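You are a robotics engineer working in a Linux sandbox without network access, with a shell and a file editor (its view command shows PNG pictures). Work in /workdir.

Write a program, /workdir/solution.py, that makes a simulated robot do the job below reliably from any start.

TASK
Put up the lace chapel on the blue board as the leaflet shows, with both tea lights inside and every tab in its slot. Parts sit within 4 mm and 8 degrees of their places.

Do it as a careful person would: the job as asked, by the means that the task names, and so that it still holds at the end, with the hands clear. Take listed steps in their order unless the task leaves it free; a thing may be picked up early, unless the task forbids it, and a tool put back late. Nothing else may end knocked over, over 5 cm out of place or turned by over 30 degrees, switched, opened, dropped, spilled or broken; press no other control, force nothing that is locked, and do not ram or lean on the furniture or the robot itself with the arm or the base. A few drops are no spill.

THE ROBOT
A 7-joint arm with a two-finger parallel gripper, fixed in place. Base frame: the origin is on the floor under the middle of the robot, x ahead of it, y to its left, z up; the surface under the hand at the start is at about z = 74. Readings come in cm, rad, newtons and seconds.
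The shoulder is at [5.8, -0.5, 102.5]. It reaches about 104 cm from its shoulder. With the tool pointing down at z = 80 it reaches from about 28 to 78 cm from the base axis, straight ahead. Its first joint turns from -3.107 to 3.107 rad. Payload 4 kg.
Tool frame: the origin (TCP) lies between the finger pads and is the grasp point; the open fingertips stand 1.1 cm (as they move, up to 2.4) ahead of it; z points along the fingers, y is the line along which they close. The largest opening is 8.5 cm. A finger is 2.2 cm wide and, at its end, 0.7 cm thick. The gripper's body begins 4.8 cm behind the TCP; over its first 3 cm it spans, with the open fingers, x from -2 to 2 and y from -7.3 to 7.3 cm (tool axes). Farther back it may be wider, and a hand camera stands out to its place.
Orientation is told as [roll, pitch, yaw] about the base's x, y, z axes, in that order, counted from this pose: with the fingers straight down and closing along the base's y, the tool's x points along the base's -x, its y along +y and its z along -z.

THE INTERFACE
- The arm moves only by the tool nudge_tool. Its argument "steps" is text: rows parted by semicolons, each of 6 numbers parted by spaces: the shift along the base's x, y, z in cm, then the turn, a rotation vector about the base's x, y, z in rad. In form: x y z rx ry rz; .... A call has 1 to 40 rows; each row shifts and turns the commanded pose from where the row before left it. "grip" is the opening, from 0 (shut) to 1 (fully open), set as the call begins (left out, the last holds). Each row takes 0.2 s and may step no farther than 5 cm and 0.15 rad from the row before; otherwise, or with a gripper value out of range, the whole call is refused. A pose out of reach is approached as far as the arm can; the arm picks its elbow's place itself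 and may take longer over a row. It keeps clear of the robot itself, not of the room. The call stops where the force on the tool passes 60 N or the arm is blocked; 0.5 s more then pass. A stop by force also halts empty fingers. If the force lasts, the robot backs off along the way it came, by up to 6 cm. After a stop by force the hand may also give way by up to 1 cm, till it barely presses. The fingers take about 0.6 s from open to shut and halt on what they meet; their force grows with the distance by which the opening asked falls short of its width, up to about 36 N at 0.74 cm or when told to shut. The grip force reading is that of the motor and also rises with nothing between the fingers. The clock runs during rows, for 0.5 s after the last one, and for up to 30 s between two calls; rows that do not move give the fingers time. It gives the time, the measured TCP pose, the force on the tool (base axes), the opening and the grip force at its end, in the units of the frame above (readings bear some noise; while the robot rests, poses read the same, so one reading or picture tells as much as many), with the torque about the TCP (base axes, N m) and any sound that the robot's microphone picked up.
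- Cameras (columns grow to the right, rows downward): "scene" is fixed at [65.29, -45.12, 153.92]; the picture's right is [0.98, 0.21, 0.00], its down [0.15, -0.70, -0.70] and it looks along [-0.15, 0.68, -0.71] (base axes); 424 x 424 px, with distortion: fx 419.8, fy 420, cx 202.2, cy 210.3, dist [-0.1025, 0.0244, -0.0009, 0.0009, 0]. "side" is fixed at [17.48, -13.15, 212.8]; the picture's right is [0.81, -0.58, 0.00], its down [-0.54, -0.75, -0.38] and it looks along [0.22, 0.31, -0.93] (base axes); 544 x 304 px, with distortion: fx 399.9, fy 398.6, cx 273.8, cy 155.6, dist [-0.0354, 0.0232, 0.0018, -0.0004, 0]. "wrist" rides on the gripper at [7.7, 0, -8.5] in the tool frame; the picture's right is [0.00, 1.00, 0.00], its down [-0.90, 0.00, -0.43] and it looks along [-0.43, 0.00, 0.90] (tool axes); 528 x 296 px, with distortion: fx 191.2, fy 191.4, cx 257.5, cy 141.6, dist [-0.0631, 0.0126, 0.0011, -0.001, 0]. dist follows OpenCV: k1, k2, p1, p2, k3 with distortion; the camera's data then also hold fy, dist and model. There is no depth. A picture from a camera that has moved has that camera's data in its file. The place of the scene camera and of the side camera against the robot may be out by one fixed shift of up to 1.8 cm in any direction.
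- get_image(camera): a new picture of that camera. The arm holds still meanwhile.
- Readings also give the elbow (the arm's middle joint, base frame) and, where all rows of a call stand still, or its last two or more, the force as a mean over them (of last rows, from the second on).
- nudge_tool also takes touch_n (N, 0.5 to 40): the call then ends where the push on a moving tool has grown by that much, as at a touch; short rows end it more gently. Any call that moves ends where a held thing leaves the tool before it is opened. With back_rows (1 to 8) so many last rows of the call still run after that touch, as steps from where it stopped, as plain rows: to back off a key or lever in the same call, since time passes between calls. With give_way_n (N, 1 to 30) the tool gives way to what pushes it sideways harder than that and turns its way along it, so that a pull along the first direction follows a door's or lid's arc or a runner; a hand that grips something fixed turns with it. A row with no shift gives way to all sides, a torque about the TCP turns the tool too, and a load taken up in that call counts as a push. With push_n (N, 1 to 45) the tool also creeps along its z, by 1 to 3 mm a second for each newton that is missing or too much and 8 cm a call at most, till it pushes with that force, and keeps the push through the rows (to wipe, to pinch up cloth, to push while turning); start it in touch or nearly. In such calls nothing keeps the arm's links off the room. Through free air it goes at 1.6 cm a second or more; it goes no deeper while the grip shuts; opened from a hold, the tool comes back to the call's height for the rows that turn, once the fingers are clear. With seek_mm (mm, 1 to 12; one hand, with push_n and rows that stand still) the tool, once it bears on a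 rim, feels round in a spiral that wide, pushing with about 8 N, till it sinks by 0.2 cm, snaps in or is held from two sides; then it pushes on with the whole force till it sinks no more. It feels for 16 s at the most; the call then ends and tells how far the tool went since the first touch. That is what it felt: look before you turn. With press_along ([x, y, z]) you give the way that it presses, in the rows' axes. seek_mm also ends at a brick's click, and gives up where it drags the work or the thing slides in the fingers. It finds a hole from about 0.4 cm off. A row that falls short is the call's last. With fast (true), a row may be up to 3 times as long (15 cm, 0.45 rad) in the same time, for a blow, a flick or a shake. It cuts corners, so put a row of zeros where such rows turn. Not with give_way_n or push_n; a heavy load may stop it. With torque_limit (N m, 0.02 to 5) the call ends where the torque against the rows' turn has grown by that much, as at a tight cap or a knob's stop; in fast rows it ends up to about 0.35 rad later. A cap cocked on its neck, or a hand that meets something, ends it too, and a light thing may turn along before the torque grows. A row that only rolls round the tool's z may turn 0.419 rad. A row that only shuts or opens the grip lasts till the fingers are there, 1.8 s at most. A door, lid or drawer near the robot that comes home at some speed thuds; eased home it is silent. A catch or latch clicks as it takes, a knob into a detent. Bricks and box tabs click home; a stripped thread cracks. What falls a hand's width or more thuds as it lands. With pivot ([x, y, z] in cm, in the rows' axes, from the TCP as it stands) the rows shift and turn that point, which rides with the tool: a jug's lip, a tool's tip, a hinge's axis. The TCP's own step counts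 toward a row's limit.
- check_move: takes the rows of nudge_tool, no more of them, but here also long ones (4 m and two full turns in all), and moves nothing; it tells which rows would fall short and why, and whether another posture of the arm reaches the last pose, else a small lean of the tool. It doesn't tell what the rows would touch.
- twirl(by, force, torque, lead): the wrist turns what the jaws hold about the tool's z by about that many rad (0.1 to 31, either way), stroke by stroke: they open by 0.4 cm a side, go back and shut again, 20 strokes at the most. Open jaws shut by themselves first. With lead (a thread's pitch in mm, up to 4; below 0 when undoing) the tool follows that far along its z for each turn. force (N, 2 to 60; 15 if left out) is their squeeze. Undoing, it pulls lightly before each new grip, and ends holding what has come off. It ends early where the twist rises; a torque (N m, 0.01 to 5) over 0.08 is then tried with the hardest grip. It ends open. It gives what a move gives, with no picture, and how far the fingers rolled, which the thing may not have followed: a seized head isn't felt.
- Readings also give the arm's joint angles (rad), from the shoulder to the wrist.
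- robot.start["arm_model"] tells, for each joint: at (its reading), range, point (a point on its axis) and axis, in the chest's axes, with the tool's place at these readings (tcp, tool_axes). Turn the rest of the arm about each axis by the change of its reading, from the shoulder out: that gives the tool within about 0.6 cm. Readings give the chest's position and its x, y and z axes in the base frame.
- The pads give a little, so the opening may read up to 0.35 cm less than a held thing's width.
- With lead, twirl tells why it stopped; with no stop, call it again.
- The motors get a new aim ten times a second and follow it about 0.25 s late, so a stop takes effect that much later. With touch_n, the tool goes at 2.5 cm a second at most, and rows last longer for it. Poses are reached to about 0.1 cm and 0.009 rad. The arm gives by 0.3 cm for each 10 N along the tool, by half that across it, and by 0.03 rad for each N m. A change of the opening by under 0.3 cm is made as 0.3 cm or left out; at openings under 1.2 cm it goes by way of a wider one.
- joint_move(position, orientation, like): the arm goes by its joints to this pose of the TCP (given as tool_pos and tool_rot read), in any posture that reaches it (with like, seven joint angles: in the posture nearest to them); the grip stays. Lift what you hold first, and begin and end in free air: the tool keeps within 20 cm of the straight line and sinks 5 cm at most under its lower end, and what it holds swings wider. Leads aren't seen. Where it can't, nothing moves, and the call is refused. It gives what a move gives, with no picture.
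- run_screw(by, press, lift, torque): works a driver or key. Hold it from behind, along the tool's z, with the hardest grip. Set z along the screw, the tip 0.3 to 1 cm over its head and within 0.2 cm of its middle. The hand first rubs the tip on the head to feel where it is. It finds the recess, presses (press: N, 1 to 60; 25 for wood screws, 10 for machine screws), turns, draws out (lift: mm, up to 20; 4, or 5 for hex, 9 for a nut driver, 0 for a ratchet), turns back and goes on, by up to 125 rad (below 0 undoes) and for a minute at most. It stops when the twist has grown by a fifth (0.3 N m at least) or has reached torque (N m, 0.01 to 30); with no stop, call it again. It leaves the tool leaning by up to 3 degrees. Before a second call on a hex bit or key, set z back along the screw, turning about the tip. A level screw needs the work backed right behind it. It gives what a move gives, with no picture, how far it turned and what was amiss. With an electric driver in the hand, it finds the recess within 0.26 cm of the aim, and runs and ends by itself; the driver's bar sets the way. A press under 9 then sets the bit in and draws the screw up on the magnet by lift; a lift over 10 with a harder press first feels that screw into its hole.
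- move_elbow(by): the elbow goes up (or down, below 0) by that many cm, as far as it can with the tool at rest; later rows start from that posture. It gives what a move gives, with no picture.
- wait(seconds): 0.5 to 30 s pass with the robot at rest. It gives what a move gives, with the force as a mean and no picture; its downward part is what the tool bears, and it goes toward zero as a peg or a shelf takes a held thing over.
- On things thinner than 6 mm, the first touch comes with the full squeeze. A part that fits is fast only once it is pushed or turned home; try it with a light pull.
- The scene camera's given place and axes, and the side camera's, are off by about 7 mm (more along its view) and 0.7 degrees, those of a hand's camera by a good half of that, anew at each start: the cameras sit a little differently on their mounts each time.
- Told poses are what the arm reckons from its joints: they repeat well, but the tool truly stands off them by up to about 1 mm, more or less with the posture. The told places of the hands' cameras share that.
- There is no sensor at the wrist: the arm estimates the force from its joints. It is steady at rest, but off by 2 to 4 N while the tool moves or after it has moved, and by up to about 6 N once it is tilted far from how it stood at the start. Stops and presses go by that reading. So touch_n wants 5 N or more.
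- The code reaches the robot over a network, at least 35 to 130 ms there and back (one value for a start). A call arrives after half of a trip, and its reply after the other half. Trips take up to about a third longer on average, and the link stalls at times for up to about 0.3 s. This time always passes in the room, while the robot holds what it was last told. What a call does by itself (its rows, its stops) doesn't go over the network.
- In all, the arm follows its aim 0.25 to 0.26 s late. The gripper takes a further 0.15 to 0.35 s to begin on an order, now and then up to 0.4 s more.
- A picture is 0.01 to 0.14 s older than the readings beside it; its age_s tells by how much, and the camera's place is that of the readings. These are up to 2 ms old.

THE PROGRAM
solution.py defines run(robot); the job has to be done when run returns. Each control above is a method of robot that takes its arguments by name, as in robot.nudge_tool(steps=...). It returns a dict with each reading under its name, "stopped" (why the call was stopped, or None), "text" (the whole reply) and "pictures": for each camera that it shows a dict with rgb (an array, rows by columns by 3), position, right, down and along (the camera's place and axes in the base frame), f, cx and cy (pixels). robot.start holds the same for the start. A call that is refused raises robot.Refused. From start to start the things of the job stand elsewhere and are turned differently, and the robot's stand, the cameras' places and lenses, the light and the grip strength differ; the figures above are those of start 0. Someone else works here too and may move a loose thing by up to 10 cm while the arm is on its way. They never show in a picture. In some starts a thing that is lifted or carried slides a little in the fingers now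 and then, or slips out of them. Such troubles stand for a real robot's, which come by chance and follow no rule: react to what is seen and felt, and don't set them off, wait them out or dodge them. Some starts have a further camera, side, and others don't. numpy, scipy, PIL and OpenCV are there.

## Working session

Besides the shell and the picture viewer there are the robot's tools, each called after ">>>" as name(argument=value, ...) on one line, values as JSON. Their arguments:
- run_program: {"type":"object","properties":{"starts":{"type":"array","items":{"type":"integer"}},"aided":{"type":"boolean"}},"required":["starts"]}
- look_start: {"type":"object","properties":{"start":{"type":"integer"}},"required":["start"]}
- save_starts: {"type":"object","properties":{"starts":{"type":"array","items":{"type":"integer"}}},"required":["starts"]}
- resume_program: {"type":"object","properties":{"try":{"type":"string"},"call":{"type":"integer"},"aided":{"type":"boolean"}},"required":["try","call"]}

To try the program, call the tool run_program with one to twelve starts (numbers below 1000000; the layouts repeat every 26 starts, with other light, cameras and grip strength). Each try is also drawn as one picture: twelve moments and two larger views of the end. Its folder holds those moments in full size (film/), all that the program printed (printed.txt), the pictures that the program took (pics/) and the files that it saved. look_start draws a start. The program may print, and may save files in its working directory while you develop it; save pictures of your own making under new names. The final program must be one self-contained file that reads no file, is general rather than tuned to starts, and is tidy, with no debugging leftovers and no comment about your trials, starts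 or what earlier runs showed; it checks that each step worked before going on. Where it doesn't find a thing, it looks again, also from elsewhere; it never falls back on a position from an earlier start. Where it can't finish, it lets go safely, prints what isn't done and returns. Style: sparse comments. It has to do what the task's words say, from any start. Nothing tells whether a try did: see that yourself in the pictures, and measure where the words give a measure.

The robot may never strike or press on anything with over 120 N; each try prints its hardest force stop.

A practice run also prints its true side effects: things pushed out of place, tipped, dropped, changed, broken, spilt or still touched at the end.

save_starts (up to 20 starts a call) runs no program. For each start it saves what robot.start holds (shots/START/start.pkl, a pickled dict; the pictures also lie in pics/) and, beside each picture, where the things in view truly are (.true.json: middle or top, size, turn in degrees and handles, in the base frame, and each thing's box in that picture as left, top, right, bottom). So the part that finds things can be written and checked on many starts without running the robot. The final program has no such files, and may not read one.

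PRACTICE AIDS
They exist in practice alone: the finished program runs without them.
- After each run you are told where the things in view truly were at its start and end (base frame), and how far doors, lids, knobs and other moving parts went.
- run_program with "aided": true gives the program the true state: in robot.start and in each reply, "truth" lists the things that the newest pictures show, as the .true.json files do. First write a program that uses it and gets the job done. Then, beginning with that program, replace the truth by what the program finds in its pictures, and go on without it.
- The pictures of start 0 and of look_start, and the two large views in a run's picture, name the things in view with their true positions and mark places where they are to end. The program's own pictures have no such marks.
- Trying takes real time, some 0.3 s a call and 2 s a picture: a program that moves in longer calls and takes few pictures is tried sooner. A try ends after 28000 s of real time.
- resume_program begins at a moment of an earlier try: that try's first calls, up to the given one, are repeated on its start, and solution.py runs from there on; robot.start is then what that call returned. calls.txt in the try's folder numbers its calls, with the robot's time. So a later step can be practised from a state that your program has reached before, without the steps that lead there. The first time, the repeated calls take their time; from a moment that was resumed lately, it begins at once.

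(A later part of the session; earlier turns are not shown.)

View /workdir/v/a.png

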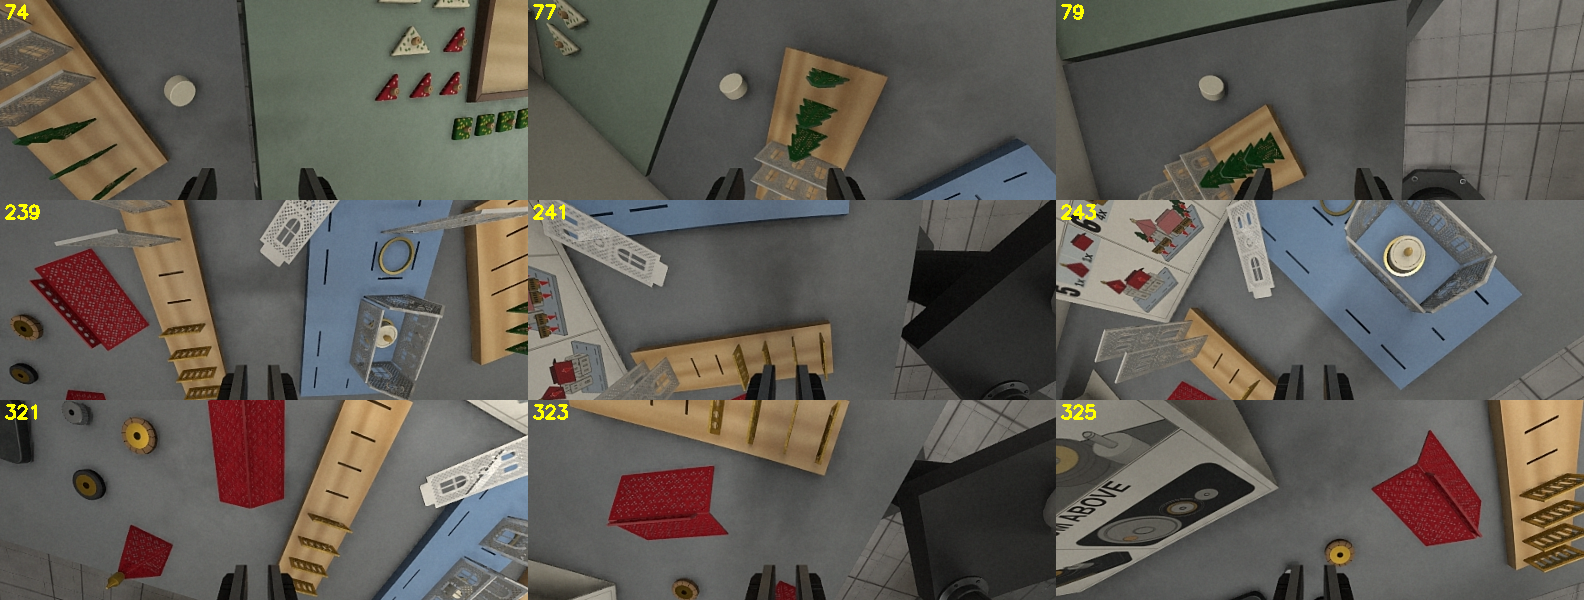

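```bash
cd /workdir && wc -l src/*.py && cat src/10_model.py
```

```text
  294 src/10_model.py
  270 src/20_vision.py
   74 src/30_arm.py
  427 src/40_job.py
   24 src/85_debug.py
   16 src/90_wrap.py
 1105 total
"""Puts up the lace chapel in the leaflet's order, guided by the wrist camera and by touch. Lengths are in cm."""
from collections import Counter, namedtuple
from functools import lru_cache
from itertools import product

import cv2
import numpy as np
from numpy.linalg import inv, norm
from scipy import ndimage
from scipy.linalg import eigvalsh
from scipy.optimize import least_squares
from scipy.spatial import ConvexHull
from scipy.spatial.transform import Rotation

PI = np.pi
X, Y, Z = np.eye(3)
TABLE = 74.0
DECK = 1.8  # height of the board and the racks
TAB = 1.2
THICK = 0.25
PLAY = 0.035  # of a tab in its slot, to each side

# Right half of each panel's outline as (x, z), from the foot of the tab upward.
PANELS = {
    'fence': [(2.15, 0), (2.15, TAB), (2.9, TAB), (2.9, 4.25)],
    'tall wall': [(1.7, 0), (1.7, TAB), (2.5, TAB), (2.5, 13)],
    'long wall': [(4.3, 0), (4.3, TAB), (5.2, TAB), (5.2, 6.6)],
    'gable': [(2.5, 0), (2.5, TAB), (3.3, TAB), (3.3, 7.2), (0.05, 10.45)],
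    'fir': [(1, 0), (1, TAB), (2.3, TAB), (1.27, 4.05), (1.87, 4.05), (0.85, 6.9), (1.35, 6.9), (0.3, 9.2)],
}
HEIGHT = {**{kind: half[-1][1] for kind, half in PANELS.items()}, 'tea light': 3, 'roof': 6.55, 'spire': 9.9}
PLATES = {'board': (16, 8.5), 'narrow rack': (14.8, 4), 'wide rack': (12.9, 6)}
# What each plate takes where: kind, x, y, quarter turns.
SEATS = {
    'board': [('tea light', -6.8, 2.8, 0), ('tea light', 3.9, 2.8, 0),
              ('long wall', 3.9, 6.4, 0), ('long wall', 3.9, -0.8, 2), ('gable', -1.6, 2.8, 1), ('gable', 9.4, 2.8, 3),
              ('tall wall', -6.8, 5.6, 0), ('tall wall', -9.6, 2.8, 1), ('tall wall', -6.8, 0, 2),
              ('tall wall', -4, 2.8, 3), ('spire', -6.8, 2.8, 0), ('roof', 3.9, 2.8, 0),
              *[('fence', x, -6.2, 2) for x in (-12, -5.6, 5.6, 12)],
              ('fir', -13.4, 4.5, 0), ('fir', 13.4, 5.5, 0), ('fir', 13.4, -0.5, 2)],
    'narrow rack': [(kind, 3.8 * (i - 3.5), 0, 1) for i, kind in enumerate(['fence'] * 4 + ['tall wall'] * 4)],
    'wide rack': [(kind, 3.8 * (i - 3), 0, 1) for i, kind in enumerate(['fir'] * 3 + ['long wall'] * 2 + ['gable'] * 2)],
}
SEAT_HEIGHT = {'tea light': DECK, 'roof': 6.45, 'spire': 11.8}
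STEPS = [('tea light',), ('long wall', 'gable'), ('tall wall',), ('spire', 'roof'), ('fence',), ('fir',)]


class Trouble(Exception):
    pass


class Dropped(Trouble):
    pass


def shift(v):
    T = np.eye(4)
    T[:3, 3] = v
    return T


def turn(v):
    T = np.eye(4)
    T[:3, :3] = Rotation.from_rotvec(v).as_matrix()
    return T


def flat(x, y, yaw, z=0.0):
    return shift([x, y, z]) @ turn(yaw * Z)


def carry(T, points):
    return np.asarray(points, float) @ T[:3, :3].T + T[:3, 3]


def unit(v):
    return v / (norm(v, axis=-1, keepdims=True) + 1e-12)


def wrap(angle):
    return (angle + PI) % (2 * PI) - PI


def gap(A, B):
    """Shift and rotation vector, in the base's axes, that lead from pose A to pose B."""
    return np.r_[B[:3, 3] - A[:3, 3], Rotation.from_matrix(B[:3, :3] @ A[:3, :3].T).as_rotvec()]


def moved(T, step):
    T = T.copy()
    T[:3, :3] = Rotation.from_rotvec(step[3:]).as_matrix() @ T[:3, :3]
    T[:3, 3] += step[:3]
    return T


def raised(T, by):
    return shift(by * Z) @ T


def dotted(corners, spacing, closed=True, trim=0.0):
    """Points along a chain of straight edges, and the direction of the edge at each."""
    corners = np.asarray(corners, float)
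    points, tangents = [], []
    for a, b in zip(corners, np.roll(corners, -1, 0) if closed else corners[1:]):
        length = norm(b - a) - 2 * trim
        if length > 0:
            count = int(np.ceil(length / spacing)) + 1
            points += [a + unit(b - a) * (trim + s) for s in np.linspace(0, length, count)]
            tangents += [unit(b - a)] * count
    return np.reshape(points, (-1, 3)), np.reshape(tangents, (-1, 3))


def rectangle(x, y, z):
    return np.array([(x, -y, z), (x, y, z), (-x, y, z), (-x, -y, z)], float)


def circle(radius, z, count=16):
    a = np.arange(count) * 2 * PI / count
    return np.c_[radius * np.cos(a), radius * np.sin(a), np.full(count, z)]


def outline(kind):
    half = PANELS[kind]
    return np.array([(x, 0, z) for x, z in half] + [(-x, 0, z) for x, z in half[::-1]], float)


def on_leaflet(points):
    """From the plane of the sheet, about its middle, to the frame of its stand; it leans back toward +y."""
    return carry(shift([0, 7.2, 15.5]) @ turn(np.radians(61) * X), points)


@lru_cache(None)
def pieces(kind):
    """The convex pieces of a red part."""
    if kind == 'spire':
        return [np.r_[rectangle(3.68, 3.68, 0.15), rectangle(0.4, 0.4, 6.8)]]
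    slopes = [np.array([(6.4, 0, 4.9), (6.4, y, 0.15), (-6.4, y, 0.15), (-6.4, 0, 4.9)]) for y in (-4.79, 4.79)]
    return slopes + [np.array([(5, 0, 4.9), (5, 0, 6.55), (-5, 0, 6.55), (-5, 0, 4.9)])]


@lru_cache(None)
def cloud(kind):
    """Points on a thing's surface, to keep the hand away from."""
    if kind in PANELS:
        rim = dotted(outline(kind), 0.4)[0]
        return np.concatenate([rim, rim[::2] * [0.66, 1, 1], rim[::2] * [0.33, 1, 1], rim[::2] * [0, 1, 1]])
    if kind in PLATES:
        x, y = PLATES[kind]
        loops = [rectangle(x - d, y - d, DECK) for d in np.arange(0, y, 1.5)] + [rectangle(x, y, 0.6)]
        return np.concatenate([dotted(loop, 1)[0] for loop in loops])
    if kind == 'leaflet':
        loops = [rectangle(20.5, 12.5 * s, 28.5 * (1 - s)) + (14.4 - 3.3 * s) * Y for s in np.linspace(0.01, 1, 20)]
        return np.concatenate([dotted(loop, 1.5)[0] for loop in loops])
    if kind == 'tea light':
        return np.r_[circle(1.8, 0), circle(1.8, 1.8), [3 * Z]]
    if kind == 'roof':
        loops = [rectangle(6.4, 4.9 - z, z) for z in np.arange(0.1, 4.9, 0.6)] + [pieces(kind)[2]]
    else:
        loops = [rectangle(*[max(3.7 - z / 2.1, 0.7)] * 2, z) for z in np.linspace(0, 9.9, 12)]
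    return np.concatenate([dotted(loop, 0.6)[0] for loop in loops])


@lru_cache(None)
def hull(kind):
    points = np.concatenate([cloud(kind) + side * THICK / 2 * Y for side in (1, -1)])
    return points[ConvexHull(points).vertices]


class Thing:
    """A part, a plate or a seat; its pose is told against a base, on which it rides, or else against the room."""

    def __init__(self, kind, local, base=None):
        self.kind, self.local, self.base = kind, local, base
        self.seats = [Thing(k, flat(x, y, quarters * PI / 2, SEAT_HEIGHT.get(k, DECK - TAB)), self)
                      for k, x, y, quarters in SEATS.get(kind, [])]

    @property
    def pose(self):
        return self.base.pose @ self.local if self.base else self.local

    @property
    def root(self):
        return self.base.root if self.base else self


# ---------------------------------------------------------------- the hand and the arm

SHOULDER = np.array([6.0, 0.0, 102.48])
UPPER_ARM, FOREARM, WRIST = 42.08, 31.43, 30.95
DOWN = turn(PI * Y)
CAMERA = np.array([7.63, -0.1, -8.42])
LENS = shift(CAMERA) @ turn(-0.445 * Y) @ turn(PI / 2 * Z)


def tip_length(opening):
    return np.sqrt(5.75 ** 2 - (opening / 2 - 0.56) ** 2) - 3.33


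def solid(*levels):
    """Corners of a convex body, from (z, least x, most x, least y, most y) at each of its levels."""
    return np.array([(x, y, z) for z, x0, x1, y0, y1 in levels for x in (x0, x1) for y in (y0, y1)], float)


def finger_solids(opening):
    h, tip = opening / 2, tip_length(opening)
    swing = np.arccos((h - 0.56) / 5.75) - 0.991
    y, z = 3.06 + 3.17 * np.cos(swing), 3.17 * np.sin(swing) - 8.37
    return [solid((tip, -1.1, 1.1, h, h + 0.7), (tip - 1, -1.1, 1.1, h, h + 0.7)),
            solid((tip - 0.6, -1.1, 1.1, h, h + 1.25), (tip - 4.2, -1.1, 1.1, h, h + 1.45)),
            solid((tip - 4, -1.35, 1.35, h, h + 1.5), (tip - 6.2, -1.95, 1.95, 0.7 * h, 0.7 * h + 1.8),
                  (-8.7, -1.95, 1.95, 0, 2)),
            solid((tip - 4.4, -0.7, 0.7, h, h + 2.8), (z + 0.3, -0.7, 0.7, 0, y + 0.75),
                  (z - 0.8, -0.7, 0.7, 0, y + 0.75))]


@lru_cache(None)
def hand_field(opening):
    """Distance to the hand on a grid in the tool's frame, for y >= 0."""
    barrel = np.r_[circle(3.9, -10.7), circle(4.3, -36)]
    bodies = finger_solids(opening) + [
        barrel, solid((-4.9, -1.5, 1.5, -2.2, 2.2), (-8.8, -2.6, 2.6, -4.4, 4.4), (-10.7, -3, 3, -3.9, 3.9)),
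        solid((-8.4, -6.5, 0, -2.8, 2.8), (-12.5, -6.5, 0, -2.8, 2.8)),
        solid((-8.5, 7, 10, -2.2, 2.2), (-13, 3, 10.4, -2.2, 2.2)),
        solid((-14.4, 0, 8.5, -5, 5), (-17.7, 0, 8.5, -5, 5))]
    origin, cell = np.array([-10, 0, -36]), 0.2
    free = np.ones((126, 60, 216), bool)
    for body in bodies:
        low = np.maximum(0, (body.min(0) - origin) // cell).astype(int)
        high = ((body.max(0) - origin) // cell + 2).astype(int)
        index = np.mgrid[tuple(map(slice, low, high))].reshape(3, -1).T
        planes = ConvexHull(body).equations
        inside = ((origin + cell * index) @ planes[:, :3].T + planes[:, 3]).max(1) < cell / 2
        free[tuple(index[inside].T)] = False
    field = ndimage.distance_transform_edt(free, cell) - ndimage.distance_transform_edt(~free, cell)
    return np.minimum(field, 4).astype(np.float32), origin, cell


def clearance(poses, opening, points):
    """The hand's distance, up to 4, from the nearest of the points at each pose."""
    field, origin, cell = hand_field(opening)
    poses = np.reshape(poses, (-1, 4, 4)).astype(np.float32)
    local = (points.astype(np.float32) - poses[:, None, :3, 3]) @ poses[:, :3, :3]
    local[..., 1] = abs(local[..., 1])
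    index = np.rint((local - origin) / cell).astype(np.int32)
    inside = ((index >= 0) & (index < field.shape)).all(-1)
    distances = np.full(inside.shape, 4, np.float32)
    distances[inside] = field[tuple(index[inside].T)]
    return distances.min(1, initial=4)


def joints(T):
    """Joint angles with the elbow up, and the distance from shoulder to wrist, for one pose or many."""
    wrist = T[..., :3, 3] - WRIST * T[..., :3, 2] - SHOULDER
    span = np.clip(norm(wrist, axis=-1), 12, UPPER_ARM + FOREARM - 0.01)
    base = np.arctan2(wrist[..., 1], wrist[..., 0])
    elbow = PI - np.arccos((UPPER_ARM ** 2 + FOREARM ** 2 - span ** 2) / (2 * UPPER_ARM * FOREARM))
    lift = (np.arctan2(norm(wrist[..., :2], axis=-1), wrist[..., 2])
            - np.arccos((UPPER_ARM ** 2 + span ** 2 - FOREARM ** 2) / (2 * UPPER_ARM * span)))
    R = Rotation.from_euler('ZY', np.stack([base, lift + elbow], -1)).inv().as_matrix() @ T[..., :3, :3]
    hand = (np.arctan2(-R[..., 1, 2], R[..., 0, 2]), np.arccos(np.clip(R[..., 2, 2], -1, 1)),
            np.arctan2(R[..., 2, 1], R[..., 2, 0]))
    return np.array([base, lift, elbow, *hand]), norm(wrist, axis=-1)


def tool_at(q):
    return (shift(SHOULDER) @ turn(q[0] * Z) @ turn(q[1] * Y) @ shift(UPPER_ARM * Z) @ turn(q[2] * Y)
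            @ shift(FOREARM * Z) @ turn(-q[3] * Z) @ turn(q[4] * Y) @ turn((PI - q[5]) * Z) @ shift(WRIST * Z))


def strain(T):
    """Above 0 where a pose lies at the edge of what the arm can take."""
    q, span = joints(T)
    return np.max([span - 72.3, 26 - span, 20 * (q[4] - 1.95), 20 * (0.25 - q[4]), 10 * (abs(q[3]) - 1.9),
                   np.minimum(span - 66, 10 * (abs(q[5]) - 2.85))], 0)


def column(T, top):
    """Poses from T up to a height, drawn back along the fingers' plane where they would be out of reach."""
    inward = unit((SHOULDER - T[:3, 3] + WRIST * T[:3, 2]) * [1, 1, 0])
    back = unit(np.cross(T[:3, 1], Z))
    back = back * np.sign(back @ inward) if abs(back @ inward) > 0.45 else inward
    path = [T]
    for z in np.linspace(T[2, 3], top, max(0, int(np.ceil((top - T[2, 3]) / 2))) + 1)[1:]:
        options = np.array([shift(back * d + (z - path[-1][2, 3]) * Z) @ path[-1] for d in np.arange(0, 5, 0.25)])
        path.append(options[np.maximum(strain(options), 0).argmin()])
    return path


def swing(A, B, spin):
    """Poses between two others, evenly spaced in the joints; `spin` is the last joint's reading at the first."""
    start, end = joints(A)[0], joints(B)[0]
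    start[5] = spin + wrap(start[5] - spin)
    count = int(max(norm(gap(A, B)[:3]) / 3, abs(end - start).max() / 0.11)) + 2
    return [tool_at(q) for q in np.linspace(start, end, count)[1:-1]]
```

```bash
cd /workdir && cat src/20_vision.py
```

```text
# ---------------------------------------------------------------- seeing

def ramp(value, low, high):
    return np.clip((value - low) / (high - low), 0, 1)


def balanced(rgb):
    """The picture, scaled so that the commonest grey reads 1."""
    pixels = cv2.blur(rgb, (5, 5))[::3, ::3].reshape(-1, 3)
    pixels = pixels[pixels.mean(1) >= min(55, pixels.mean())]
    tints, tint, level = pixels / (pixels.mean(1, keepdims=True) + 1e-3), np.ones(3), pixels.mean() + 1
    for radius in (0.14, 0.1, 0.07, 0.05):
        near = norm(tints - tint, axis=1) < radius
        if near.sum() > 200:
            tint, level = np.median(tints[near], 0), np.median(pixels[near].mean(1))
    return (rgb / tint / level).astype(np.float32)


class View:
    def __init__(self, picture, opening, mount):
        self.lens = picture
        self.told = shift(picture['position'])
        axes = np.array([picture['right'], picture['down'], picture['along']], float).T
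        self.told[:3, :3] = Rotation.from_matrix(axes).as_matrix()
        self.pose = self.told @ mount
        r, g, b = np.moveaxis(balanced(np.asarray(picture['rgb'], np.float32)), -1, 0)
        total = r + g + b + 0.1
        light, warm, rosy = total / 3, (r - b) / total, (r - g) / total
        yellow = ramp(warm, 0.07, 0.11) * ramp(rosy, 0.01, 0.03) * ramp(rosy, 0.2, 0.15)
        plain = ramp(abs(rosy), 0.05, 0.035) * ramp(warm, -0.06, -0.04)
        self.layers = {
            'r': r, 'b': b, 'light': light,
            'blue': ramp(warm, -0.05, -0.09), 'red': ramp(rosy - 2 * abs(g - b) / total, 0.04, 0.25),
            'green': ramp(rosy, -0.06, -0.12) * ramp((g - b) / total, 0.04, 0.1),
            'yellow': yellow, 'gold': yellow * ramp(warm, 0.21, 0.27),
            'pale': plain * ramp(warm, 0.13, 0.1) * ramp(light, 1.15, 1.55),
            'grey': plain * ramp(warm, 0.06, 0.03) * ramp(light, 1.45, 1.2) * ramp(light, 0.35, 0.5)}
        self.layers['red'] = cv2.morphologyEx(self.layers['red'], cv2.MORPH_CLOSE, np.ones((5, 5), np.uint8))
        tool = self.told @ inv(LENS)
        fingers = [carry(tool, body * [1, side, 1]) for body in finger_solids(opening) for side in (1, -1)]
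        self.hidden = self.fingers = cv2.dilate(self.draw(fingers), np.ones((9, 9), np.uint8)) > 0

    def hide(self, bodies):
        self.hidden = self.fingers | (cv2.dilate(self.draw(bodies), np.ones((3, 3), np.uint8)) > 0)

    def project(self, points):
        local = (points - self.pose[:3, 3]) @ self.pose[:3, :3]
        x, y = np.moveaxis(np.clip(local[..., :2] / np.maximum(local[..., 2:], 1e-3), -3, 3), -1, 0)
        lens = self.lens
        k1, k2, p1, p2, k3 = lens.get('dist', [0] * 5)
        rr = np.minimum(x * x + y * y, 4)
        gain = 1 + rr * (k1 + rr * (k2 + rr * k3))
        return np.stack([(x * gain + 2 * p1 * x * y + p2 * (rr + 2 * x * x)) * lens['f'] + lens['cx'],
                         (y * gain + p1 * (rr + 2 * y * y) + 2 * p2 * x * y) * lens.get('fy', lens['f']) + lens['cy']], -1)

    def draw(self, bodies):
        mask = np.zeros(self.layers['light'].shape, np.uint8)
        for body in bodies:
            cv2.fillConvexPoly(mask, cv2.convexHull(np.rint(self.project(body) * 8).astype(np.int32)), 1, shift=3)
        return mask

    def read(self, layer, points):
        """A layer's values where these points show; nan outside the picture and behind the fingers."""
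        uv = self.project(points)
        image = np.where(self.hidden, np.nan, self.layers[layer]) if isinstance(layer, str) else layer.astype(float)
        return ndimage.map_coordinates(image, [uv[..., 1], uv[..., 0]], order=1, cval=np.nan)


@lru_cache(None)
def template(kind):
    """Groups of (layer, weight, points) that tell how a thing looks."""
    if kind in PLATES:
        x, y = PLATES[kind]
        colour = 'blue' if kind == 'board' else 'yellow'
        ring = [dotted(rectangle(x + d, y + d, DECK), 2.5)[0] for d in (-0.6, -2.5, 1.2)]
        groups = [(colour, 0.7, ring[0]), (colour, 0.3, ring[1]), (colour, -0.7, ring[2])]
        for name, layer, z in (('fence', 'gold', 3.2), ('fir', 'green', 4.5)):
            spots = [(sx, d, z) for k, sx, _, _ in SEATS[kind] if k == name and kind != 'board' for d in (-0.7, 0.7)]
            if spots:
                groups += [(layer, 0.3, np.array(spots)), (layer, -0.3, np.array(spots) * [-1, 1, 1])]
        return groups
    if kind == 'leaflet':
        def frame(x, y):
            return on_leaflet(np.array([(a * x, b * y, 0) for a, b in product(np.linspace(-1, 1, 9), repeat=2)
                                        if max(abs(a), abs(b)) == 1]))
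        return [('pale', 1, frame(19.8, 14.2)), ('pale', -0.7, frame(22, 16.4))]
    if kind == 'tea light':
        return [('pale', 0.7, circle(1.25, 1.8, 8)), ('pale', -0.7, circle(2.9, 1.8, 12)),
                ('grey', 0.3, circle(3.2, 1.8, 12))]
    if kind == 'roof':
        inner = np.r_[dotted(rectangle(5.9, 4.3, 0.6), 3)[0], dotted(rectangle(5.9, 0.9, 4), 4)[0]]
        outer = np.r_[dotted(rectangle(7.3, 5.6, 0.6), 3)[0], rectangle(7.3, 3, 4)]
    else:
        inner = np.r_[dotted(rectangle(2.9, 2.9, 0.6), 2)[0], rectangle(1.2, 1.2, 4)]
        outer = np.r_[dotted(rectangle(4.2, 4.2, 0.6), 2)[0], dotted(rectangle(3.3, 3.3, 4), 3.3)[0]]
    return [('red', 1, inner), ('red', -0.8, outer)]


def search(views, groups, centre, span, cell, yaws, z=TABLE):
    """Matches a template all over a square; gives the best score, its yaw and the place of every cell."""
    pad = int(max(norm(points[:, :2], axis=1).max() for _, _, points in groups) / cell) + 2
    n = int(span / cell)
    grid = np.stack(np.meshgrid(*[np.arange(-n - pad, n + pad + 1) * cell] * 2, [0.0], indexing='ij'), -1)[:, :, 0]
    grid = grid + [centre[0], centre[1], z]

    @lru_cache(None)
    def plane(layer, height):
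        values = np.array([view.read(layer, grid + height * Z) for view in views])
        mean = (np.nansum(values, 0) + 0.003) / (np.isfinite(values).sum(0) + 0.01)
        return mean.astype(np.float32)

    scores = np.zeros((len(yaws), 2 * n + 1, 2 * n + 1), np.float32)
    for score, yaw in zip(scores, yaws):
        for layer, weight, points in groups:
            cells = np.rint(carry(turn(yaw * Z), points)[:, :2] / cell).astype(int) + pad
            score += weight / len(points) * sum(plane(layer, round(height, 1))[i:i + 2 * n + 1, j:j + 2 * n + 1]
                                                for (i, j), height in zip(cells, points[:, 2]))
    return scores.max(0), np.asarray(yaws)[scores.argmax(0)], grid[pad:-pad, pad:-pad]


def detect(views, kind, centre, span, count=1, z=TABLE):
    """The best few (score, pose) of a kind of thing in a square."""
    period = {'tea light': 0.01, 'spire': PI / 2, 'roof': PI, 'board': PI}.get(kind, 2 * PI)
    cell = 0.5 if kind in ('tea light', 'spire') else 1
    scores, yaws, grid = search(views, template(kind), centre, span, cell, np.arange(0, period, 0.07), z)
    found = []
    for _ in range(count):
        best = np.unravel_index(scores.argmax(), scores.shape)
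        scores[norm(grid - grid[best], axis=-1) < (30 if kind == 'leaflet' else 3)] = -1
        fine, yaw, place = search(views, template(kind), grid[best], 1.5, cell / 3,
                                  yaws[best] + np.linspace(-0.06, 0.06, 7), z)
        best = np.unravel_index(fine.argmax(), fine.shape)
        found.append((float(fine[best]), flat(*place[best][:2], yaw[best], z)))
    return sorted(found, key=lambda item: -item[0])


class Marks:
    """Points of a thing's edges, and the rays along which one view saw them."""

    def __init__(self, view, points, tangents, seen, visible, good, weight=1.0):
        good = good & visible
        self.view, self.points, self.tangents, self.expected = view, points[good], tangents[good], tangents[visible]
        self.rays = unit(carry(inv(view.pose), seen[good]))
        self.weights = np.full(good.sum(), weight)

    def misfit(self, T, camera=None):
        camera = inv(T) @ (self.view.pose if camera is None else camera)
        normals = unit(np.cross(self.rays @ camera[:3, :3].T, self.tangents))
        return ((self.points - camera[:3, 3]) * normals).sum(1)


def profiles(view, layer, points, tangents, across, offsets, length=0.3):
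    grid = (points[:, None, None] + across[:, None, None] * offsets[:, None, None]
            + tangents[:, None, None] * np.linspace(-length, length, 5)[:, None])
    return view.read(layer, grid).mean(-1)


def edge_marks(view, T, points, tangents, across, reach, layer, gate, weight=1.0):
    """Finds where a layer falls most steeply on the way out across each edge point."""
    spots, along, across = carry(T, points), tangents @ T[:3, :3].T, across @ T[:3, :3].T
    offsets = np.arange(-reach - 0.3, reach + 0.31, 0.04)
    values = profiles(view, layer, spots, along, across, offsets, 0.2)
    whole = np.isfinite(values).all(1)
    values = np.nan_to_num(values)
    fall = -ndimage.gaussian_filter1d(values, 1.5, order=1, mode='nearest')
    rows, k = np.arange(len(points)), fall[:, 7:-7].argmax(1) + 7
    before, peak, after = fall[rows, k - 1], fall[rows, k], fall[rows, k + 1]
    offset = offsets[k] + 0.02 * np.clip((after - before) / (2 * peak - before - after + 1e-9), -1, 1)
    seen = spots + across * offset[:, None]
    good = ((peak >= np.maximum(before, after)) & (values[rows, k + 6] < 0.85 * values[rows, k - 6])
            & (view.read(view.layers[gate], seen - 0.35 * across) > 0.5))
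    return Marks(view, points, tangents, seen, whole, good, weight)


def slot_marks(view, T, seats, reach, layer='b', gate='blue'):
    """Finds the middle lines of a plate's empty slots."""
    lines = [dotted(carry(seat.local, [(side * PANELS[seat.kind][0][0], 0, TAB) for side in (-1, 1)]), 0.6, False, 0.5)
             for seat in seats]
    points, tangents = map(np.concatenate, zip(*lines))
    spots, along = carry(T, points), tangents @ T[:3, :3].T
    across = np.cross(along, Z)
    offsets = np.linspace(-reach - 0.3, reach + 0.3, 45)
    values = profiles(view, layer, spots, along, across, offsets)
    dark = np.nan_to_num(1 - values / (np.linspace(values[:, :3].mean(1), values[:, -3:].mean(1), 45).T + 1e-6))
    depth = dark.max(1)
    weights = np.clip(dark - 0.3 * depth[:, None], 1e-9, None)
    seen = spots + across * (weights @ offsets / weights.sum(1))[:, None]
    sides = profiles(view, gate, spots, along, across, offsets[[0, -1]])
    return Marks(view, points, tangents, seen, np.isfinite(values).all(1), (depth > 0.25) & (sides > 0.5).all(1))


def slot_end_marks(view, T, seats, reach, layer, gate):
    points = np.array([carry(seat.local, (side * (PANELS[seat.kind][0][0] + PLAY), 0, TAB))
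                       for seat in seats for side in (-1, 1)])
    inward = np.array([-side * seat.local[:3, 0] for seat in seats for side in (-1, 1)])
    return edge_marks(view, T, points, np.cross(Z, inward), inward, reach, layer, gate)


def silhouette_marks(view, T, kind, reach):
    bodies = pieces(kind)
    hulls = [body[cv2.convexHull(view.project(carry(T, body)).astype(np.float32), returnPoints=False)[:, 0]]
             for body in bodies]
    points, tangents = map(np.concatenate, zip(*[dotted(hull, 0.6, trim=0.4) for hull in hulls]))
    across = unit(np.cross(tangents, points - (inv(T) @ view.pose)[:3, 3]))
    rim = view.read(view.draw([carry(T, body) for body in bodies]), carry(T, points + 0.3 * across)) < 0.5
    return edge_marks(view, T, points[rim], tangents[rim], across[rim], reach, 'red', 'red')


def find_marks(view, kind, T, reach, slots=()):
    if kind in ('roof', 'spire'):
        return [silhouette_marks(view, T, kind, reach)]
    if kind == 'tea light':
        outward = circle(1, 0, 32)
        return [edge_marks(view, T, circle(1.8, 1.8, 32), np.cross(Z, outward), outward, reach, 'r', 'light')]
    points, tangents = dotted(rectangle(*PLATES[kind], DECK), 0.7, trim=0.6)
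    colours = ('b', 'blue') if kind == 'board' else ('r', 'yellow')
    marks = [edge_marks(view, T, points, tangents, np.cross(tangents, Z), reach, *colours, 0.3)]
    return marks + [find(view, T, slots, min(reach, 0.6), *colours) for find in (slot_marks, slot_end_marks) if slots]


def spread(tangents):
    return tangents[:, :2].T @ tangents[:, :2]


Fit = namedtuple('Fit', 'pose count support share')


def refine(views, kind, T, slots=(), focus=None, reaches=(0.9, 0.5, 0.25), prior=0.01):
    """Fits a thing's place and yaw to its edges. Tells how many edge points agree, how many of them
    in the least sure direction, and what share that is of those in sight."""
    x, stiffness = np.zeros(3), prior * np.diag([1, 1, 150 if kind in PLATES else 5])
    for reach in reaches:
        marks = [m for view in views for m in find_marks(view, kind, T @ flat(*x), reach, slots)]
        weights = np.concatenate([m.weights if focus is None else m.weights / (1 + norm(m.points - focus, axis=1) / 6)
                                  for m in marks])

        def misfit(x):
            return np.concatenate([m.misfit(T @ flat(*x)) for m in marks])

        for scale in np.geomspace(reach, reach / 4, 5):
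            error = misfit(x)
            trust = weights / np.sqrt(1 + (error / scale) ** 4)
            slope = np.array([(misfit(x + 1e-4 * e) - error) / 1e-4 * trust for e in np.eye(3)])
            x -= np.linalg.solve(slope @ slope.T + stiffness, slope @ (error * trust) + stiffness @ x)
            x[2] *= kind != 'tea light'
    agree = np.concatenate([m.tangents for m in marks])[abs(misfit(x)) < 0.6 * reach]
    expected = spread(np.concatenate([m.expected for m in marks]))
    share = eigvalsh(spread(agree) + np.eye(2), expected + np.eye(2))[0]
    return Fit(T @ flat(*x), len(agree), eigvalsh(spread(agree))[0], share)


def calibrate(views, T, slots):
    """Fits the camera's error on its mount, and the board's pose, to views of the board's slots."""
    x = np.zeros(9)

    def mount(x):
        return shift(x[3:6]) @ turn(x[6:])

    for reach in (0.3, 0.25):
        marks = []
        for view in views:
            view.pose = view.told @ mount(x)
            seen = refine([view], 'board', T @ flat(*x[:3]), slots).pose
            marks += find_marks(view, 'board', seen, reach, slots)[1:]
        fit = least_squares(lambda x: np.concatenate([m.misfit(T @ flat(*x[:3]), m.view.told @ mount(x)) for m in marks]
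                                                     + [x[3:6] / 20, x[6:] * 2]), x, loss='soft_l1', f_scale=0.03)
        x = fit.x
    return mount(x), T @ flat(*x[:3]), np.median(abs(fit.fun))
```

```bash
cd /workdir && cat src/30_arm.py src/85_debug.py src/90_wrap.py; cat mk.py ed.py lib.py pv.py
```

```text
# ---------------------------------------------------------------- moving

class Arm:
    def __init__(self, robot):
        self.robot, self.mount, self.load_width = robot, np.eye(4), 0
        self.take(robot.start)
        self.aim = self.pose

    def take(self, reply):
        self.pose = shift(reply['tool_pos']) @ turn(Rotation.from_euler('xyz', reply['tool_rot']).as_rotvec()) @ DOWN
        self.force, self.opening = np.array(reply['force'], float), reply['grip_width']
        self.angles = reply['joint angles']

    def look(self):
        return View(self.robot.get_image(camera='wrist')['pictures']['wrist'], self.opening, self.mount)

    def unwind(self, T):
        """Goes to a pose by the joints, so that the elbow ends up."""
        orientation = Rotation.from_matrix((T @ DOWN)[:3, :3]).as_euler('xyz')
        self.take(self.robot.joint_move(position=T[:3, 3].tolist(), orientation=orientation.tolist(),
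                                        like=np.insert(joints(T)[0], 2, 0).tolist()))
        self.aim = self.pose

    def lift_elbow(self):
        if abs(self.angles[2]) > 0.5:
            self.take(self.robot.move_elbow(by=30))
            self.aim = self.pose

    def follow(self, path, pace=4.5, opening=None, touch=None, free=True):
        """Moves through the poses, by at most `pace` a row; tells whether a touch ended the move."""
        rows = []
        for A, B in zip([self.aim] + path, path):
            step = gap(A, B)
            count = max(1, int(np.ceil(max(norm(step[:3]) / pace, norm(step[3:]) / 0.14))))
            rows += [step / count] * count
        options = {} if opening is None else {'grip': opening / 8.5}
        if touch:
            options['touch_n'] = touch
        for chunk in np.array_split(rows, (len(rows) + 39) // 40):
            reply = self.robot.nudge_tool(steps='; '.join(' '.join(f'{v:.5f}' for v in row) for row in chunk), **options)
            self.take(reply)
            reason = reply['stopped'] or ('out of reach' in reply['text'] and 'a pose was out of reach')
            if self.load_width and self.opening < 0.4 * self.load_width:
                reason = 'the part left the tool'
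            if reason:
                self.aim = self.pose
                if 'as was asked' in reason:
                    return True
                raise (Dropped if 'left the tool' in reason else Trouble)(reason.split(';')[0])
        error = gap(path[-1], self.pose)
        self.aim = moved(path[-1], error * (0 if not free else 1 if norm(error[:3]) > 0.5 else 0.2))
        return False

    def grip(self, opening):
        self.follow([self.aim] * 3, opening=opening, free=False)

    def steer(self, goal, point):
        """The aim that brings a point of the tool over its place at `goal`, allowing for the arm's present error."""
        error = carry(self.aim, point) - carry(self.pose, point)
        return shift(np.clip(error, -0.12, 0.12) * [0.8, 0.8, 0]) @ goal

    def press(self, goal, point, beyond=0.35):
        """Sinks in small steps till something bears the tool; gives the height that is left over the goal."""
        rest, height = self.force[2], self.aim[2, 3] - goal[2, 3]
        while height > -beyond:
            height -= 0.2
            self.follow([self.steer(raised(goal, height), point)], free=False)
            lag, push = self.pose[2, 3] - self.aim[2, 3], self.force[2] - rest
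            trace('   h %.2f lag %.2f push %.1f err' % (height, lag, push), np.round(carry(self.pose, point) - carry(goal, point), 2)[:2])
            if push > 8 or (push > 3 and lag > 0.2) or lag > 0.35:
                break
        return self.pose[2, 3] - goal[2, 3]


def xyt(T): return np.r_[T[:2, 3], np.degrees(np.arctan2(T[1, 0], T[0, 0]))].round(2)
STATE = dict(n=0, t=0, log=None)
np.set_printoptions(suppress=True, linewidth=200)
def trace(*a):
    if STATE['log']: print('%4d %6.1f' % (STATE['n'], STATE['t']), *a, file=STATE['log'], flush=True)
    elif STATE.get('echo'): print(*a)
def snap(arm, tag):
    arm.robot.get_image(camera='scene' if tag == 'scene' else 'wrist'); trace('snap', tag)
def hook(job, tool): pass
def save(job):
    import pickle
    if not STATE['log']: return
    th = job.things
    rec = [(t.kind, t.local.tolist(), t.base and (th.index(t.root), t.root.seats.index(t.base))) for t in th]
    STATE.setdefault('saved', {})[STATE['n']] = dict(things=rec, mount=job.arm.mount.tolist(), aim=job.arm.aim.tolist())
    pickle.dump(STATE['saved'], open('states.pkl', 'wb'))
def restore(job, d):
    job.things = th = [Thing(k, np.array(l)) for k, l, b in d['things']]
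    for t, (k, l, b) in zip(th, d['things']):
        if b: t.base = th[b[0]].seats[b[1]]
        if k == 'board': job.board = t
    job.arm.mount, job.arm.aim, job.slack = np.array(d['mount']), np.array(d['aim']), 0.25
class Spy:
    def __init__(s, r): s.r = r; s.start = r.start; s.Refused = r.Refused; s.calls = []
    def __getattr__(s, name):
        def f(**k):
            out = getattr(s.r, name)(**k); STATE['n'] += 1; STATE['t'] = out.get('time_s', STATE['t'])
            s.calls.append((STATE['n'], name, k, {a: b for a, b in out.items() if a != 'pictures'}))
            odd = {a: b for a, b in out.items() if 'sound' in a or 'reach' in a or (a == 'stopped' and b)}
            if odd: trace('!!', odd)
            return out
        return f
_run = run
def run(robot):
    import pickle
    STATE['log'] = open('log.txt', 'w'); spy = Spy(robot)
    try: _run(spy)
    finally: pickle.dump(spy.calls, open('calls.pkl', 'wb'))
import sys,glob,pickle
s=''.join(open(f).read() for f in sorted(glob.glob('src/*.py')))
if len(sys.argv)>2:
    st=pickle.load(open(f'runs/{sys.argv[1]}/states.pkl','rb')); n=int(sys.argv[2])
    s+=f"\nSTATE['n']={n}\nJob.survey=lambda job: restore(job,{st[n]!r})\n"
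    if len(sys.argv)>3: s+=open(sys.argv[3]).read()
compile(s,'s','exec'); open('solution.py','w').write(s)
import glob
def rep(old,new,count=1):
    hits=[f for f in sorted(glob.glob('/workdir/src/*.py')) if old in open(f).read()]
    assert len(hits)==1,(hits,old)
    s=open(hits[0]).read(); assert count==0 or s.count(old)==count,(s.count(old),old)
    open(hits[0],'w').write(s.replace(old,new))
def between(a,b,new):
    hits=[f for f in sorted(glob.glob('/workdir/src/*.py')) if a in open(f).read()]
    assert len(hits)==1,(hits,a)
    s=open(hits[0]).read(); i=s.index(a); j=s.index(b,i+1) if b else len(s)
    open(hits[0],'w').write(s[:i]+new+s[j:])
import glob,time,pickle,json,sys
exec(compile(''.join(open(f).read() for f in sorted(glob.glob('/workdir/src/[0-8]*.py'))),'solution_src','exec'))
from dev import sheet,truth,start,loadpic
np.set_printoptions(precision=3,suppress=True,linewidth=200)
def xyt(T): return np.r_[T[:2,3],np.degrees(np.arctan2(T[1,0],T[0,0]))].round(2)
def overlay(view,items,k=2):
    im=cv2.resize(np.ascontiguousarray(view.lens['rgb']),None,fx=k,fy=k,interpolation=cv2.INTER_CUBIC)
    for kind,T in items:
        L=[rectangle(*PLATES[kind],DECK),np.array([[0,0,DECK],[5,0,DECK]])] if kind in PLATES else [on_leaflet(rectangle(20.5,14.85,0)),rectangle(20.5,12.5,0)+11.1*Y] if kind=='leaflet' else [circle(1.8,1.8)] if kind=='tea light' else [outline(kind)] if kind in PANELS else pieces(kind)
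        for l in L:
            uv=(view.project(carry(T,dotted(l,1)[0]))+.5)*k-.5
            cv2.polylines(im,[np.rint(uv*8).astype(np.int32)],True,(0,255,0),1,cv2.LINE_AA,3)
    c=cv2.findContours(cv2.resize(view.hidden.astype(np.uint8),None,fx=k,fy=k),cv2.RETR_LIST,cv2.CHAIN_APPROX_NONE)[0]; cv2.drawContours(im,c,-1,(255,0,255),1)
    return im
from pv import picfile
def P(r): return shift(r['tool_pos']) @ turn(Rotation.from_euler('xyz', r['tool_rot']).as_rotvec()) @ DOWN
def getview(run,n,mount=None):
    d='runs/'+run; calls=pickle.load(open(d+'/calls.pkl','rb'))
    op=[o['grip_width'] for m,_,_,o in calls if m<=n and 'grip_width' in o][-1]
    if mount is None:
        l=[l for l in open(d+'/log.txt') if ' mount ' in l][-1]; mount=moved(np.eye(4),np.array(l.split('[')[1].split(']')[0].split(),float))
    return View(loadpic(picfile(d,n)[0]),op,mount)
def orthov(view,o,u,v,ur,vr,res):
    a,b=np.meshgrid(np.arange(ur[0],ur[1],1/res),np.arange(vr[1],vr[0],-1/res))
    uv=view.project(np.array(o)+a[...,None]*np.array(u)+b[...,None]*np.array(v)).astype(np.float32)
    from dev import grid
    return grid(cv2.remap(view.lens['rgb'],uv[...,0],uv[...,1],cv2.INTER_CUBIC),ur,vr,res)
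def imagecalls(run): return [int(l.split()[0]) for l in open(f'runs/{run}/calls.txt') if 'get_image' in l]
def showmarks(view,kind,T,slots=(),reach=.25,k=4,half=60):
    im=cv2.resize(np.ascontiguousarray(view.lens['rgb']),None,fx=k,fy=k,interpolation=cv2.INTER_CUBIC)
    if kind in('roof','spire'):
        for b in pieces(kind):
            cv2.polylines(im,[cv2.convexHull(np.rint(((view.project(carry(T,b))+.5)*k-.5)*8).astype(np.int32))],True,(255,255,0),1,cv2.LINE_AA,3)
    for m in find_marks(view,kind,T,reach,slots):
        for p,e in zip((view.project(carry(T,m.points))+.5)*k-.5,m.misfit(T)): cv2.circle(im,tuple(np.rint(p).astype(int)),2,(0,255,0) if abs(e)<.15 else (0,0,255),-1)
    c=np.rint(view.project(carry(T,[0,0,2.]))*k).astype(int); im=np.pad(im,((half*k,)*2,(half*k,)*2,(0,0)))
    return im[c[1]:c[1]+2*half*k,c[0]:c[0]+2*half*k]
import sys,glob,pickle
from dev import *
def picfile(d,n):
    calls=[l.split() for l in open(d+'/calls.txt')]
    imgs=[int(c[0]) for c in calls if c[-1]=='get_image']
    files=sorted([f for f in glob.glob(d+'/pics/*.png') if '/000_' not in f],key=lambda f:int(f.split('/')[-1].split('_')[0]))
    return dict(zip(imgs,files)).get(n),len(imgs),len(files)
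if __name__=='__main__':
    d='runs/'+sys.argv[1]; ns=list(map(int,sys.argv[2].split(','))); k=float(sys.argv[3]) if len(sys.argv)>3 else 1
    print(picfile(d,ns[0]))
    sheet([loadpic(picfile(d,n)[0])['rgb'] for n in ns],int(3/k+.5) if k<2 else 1,'v/a.png',k,ns)
```

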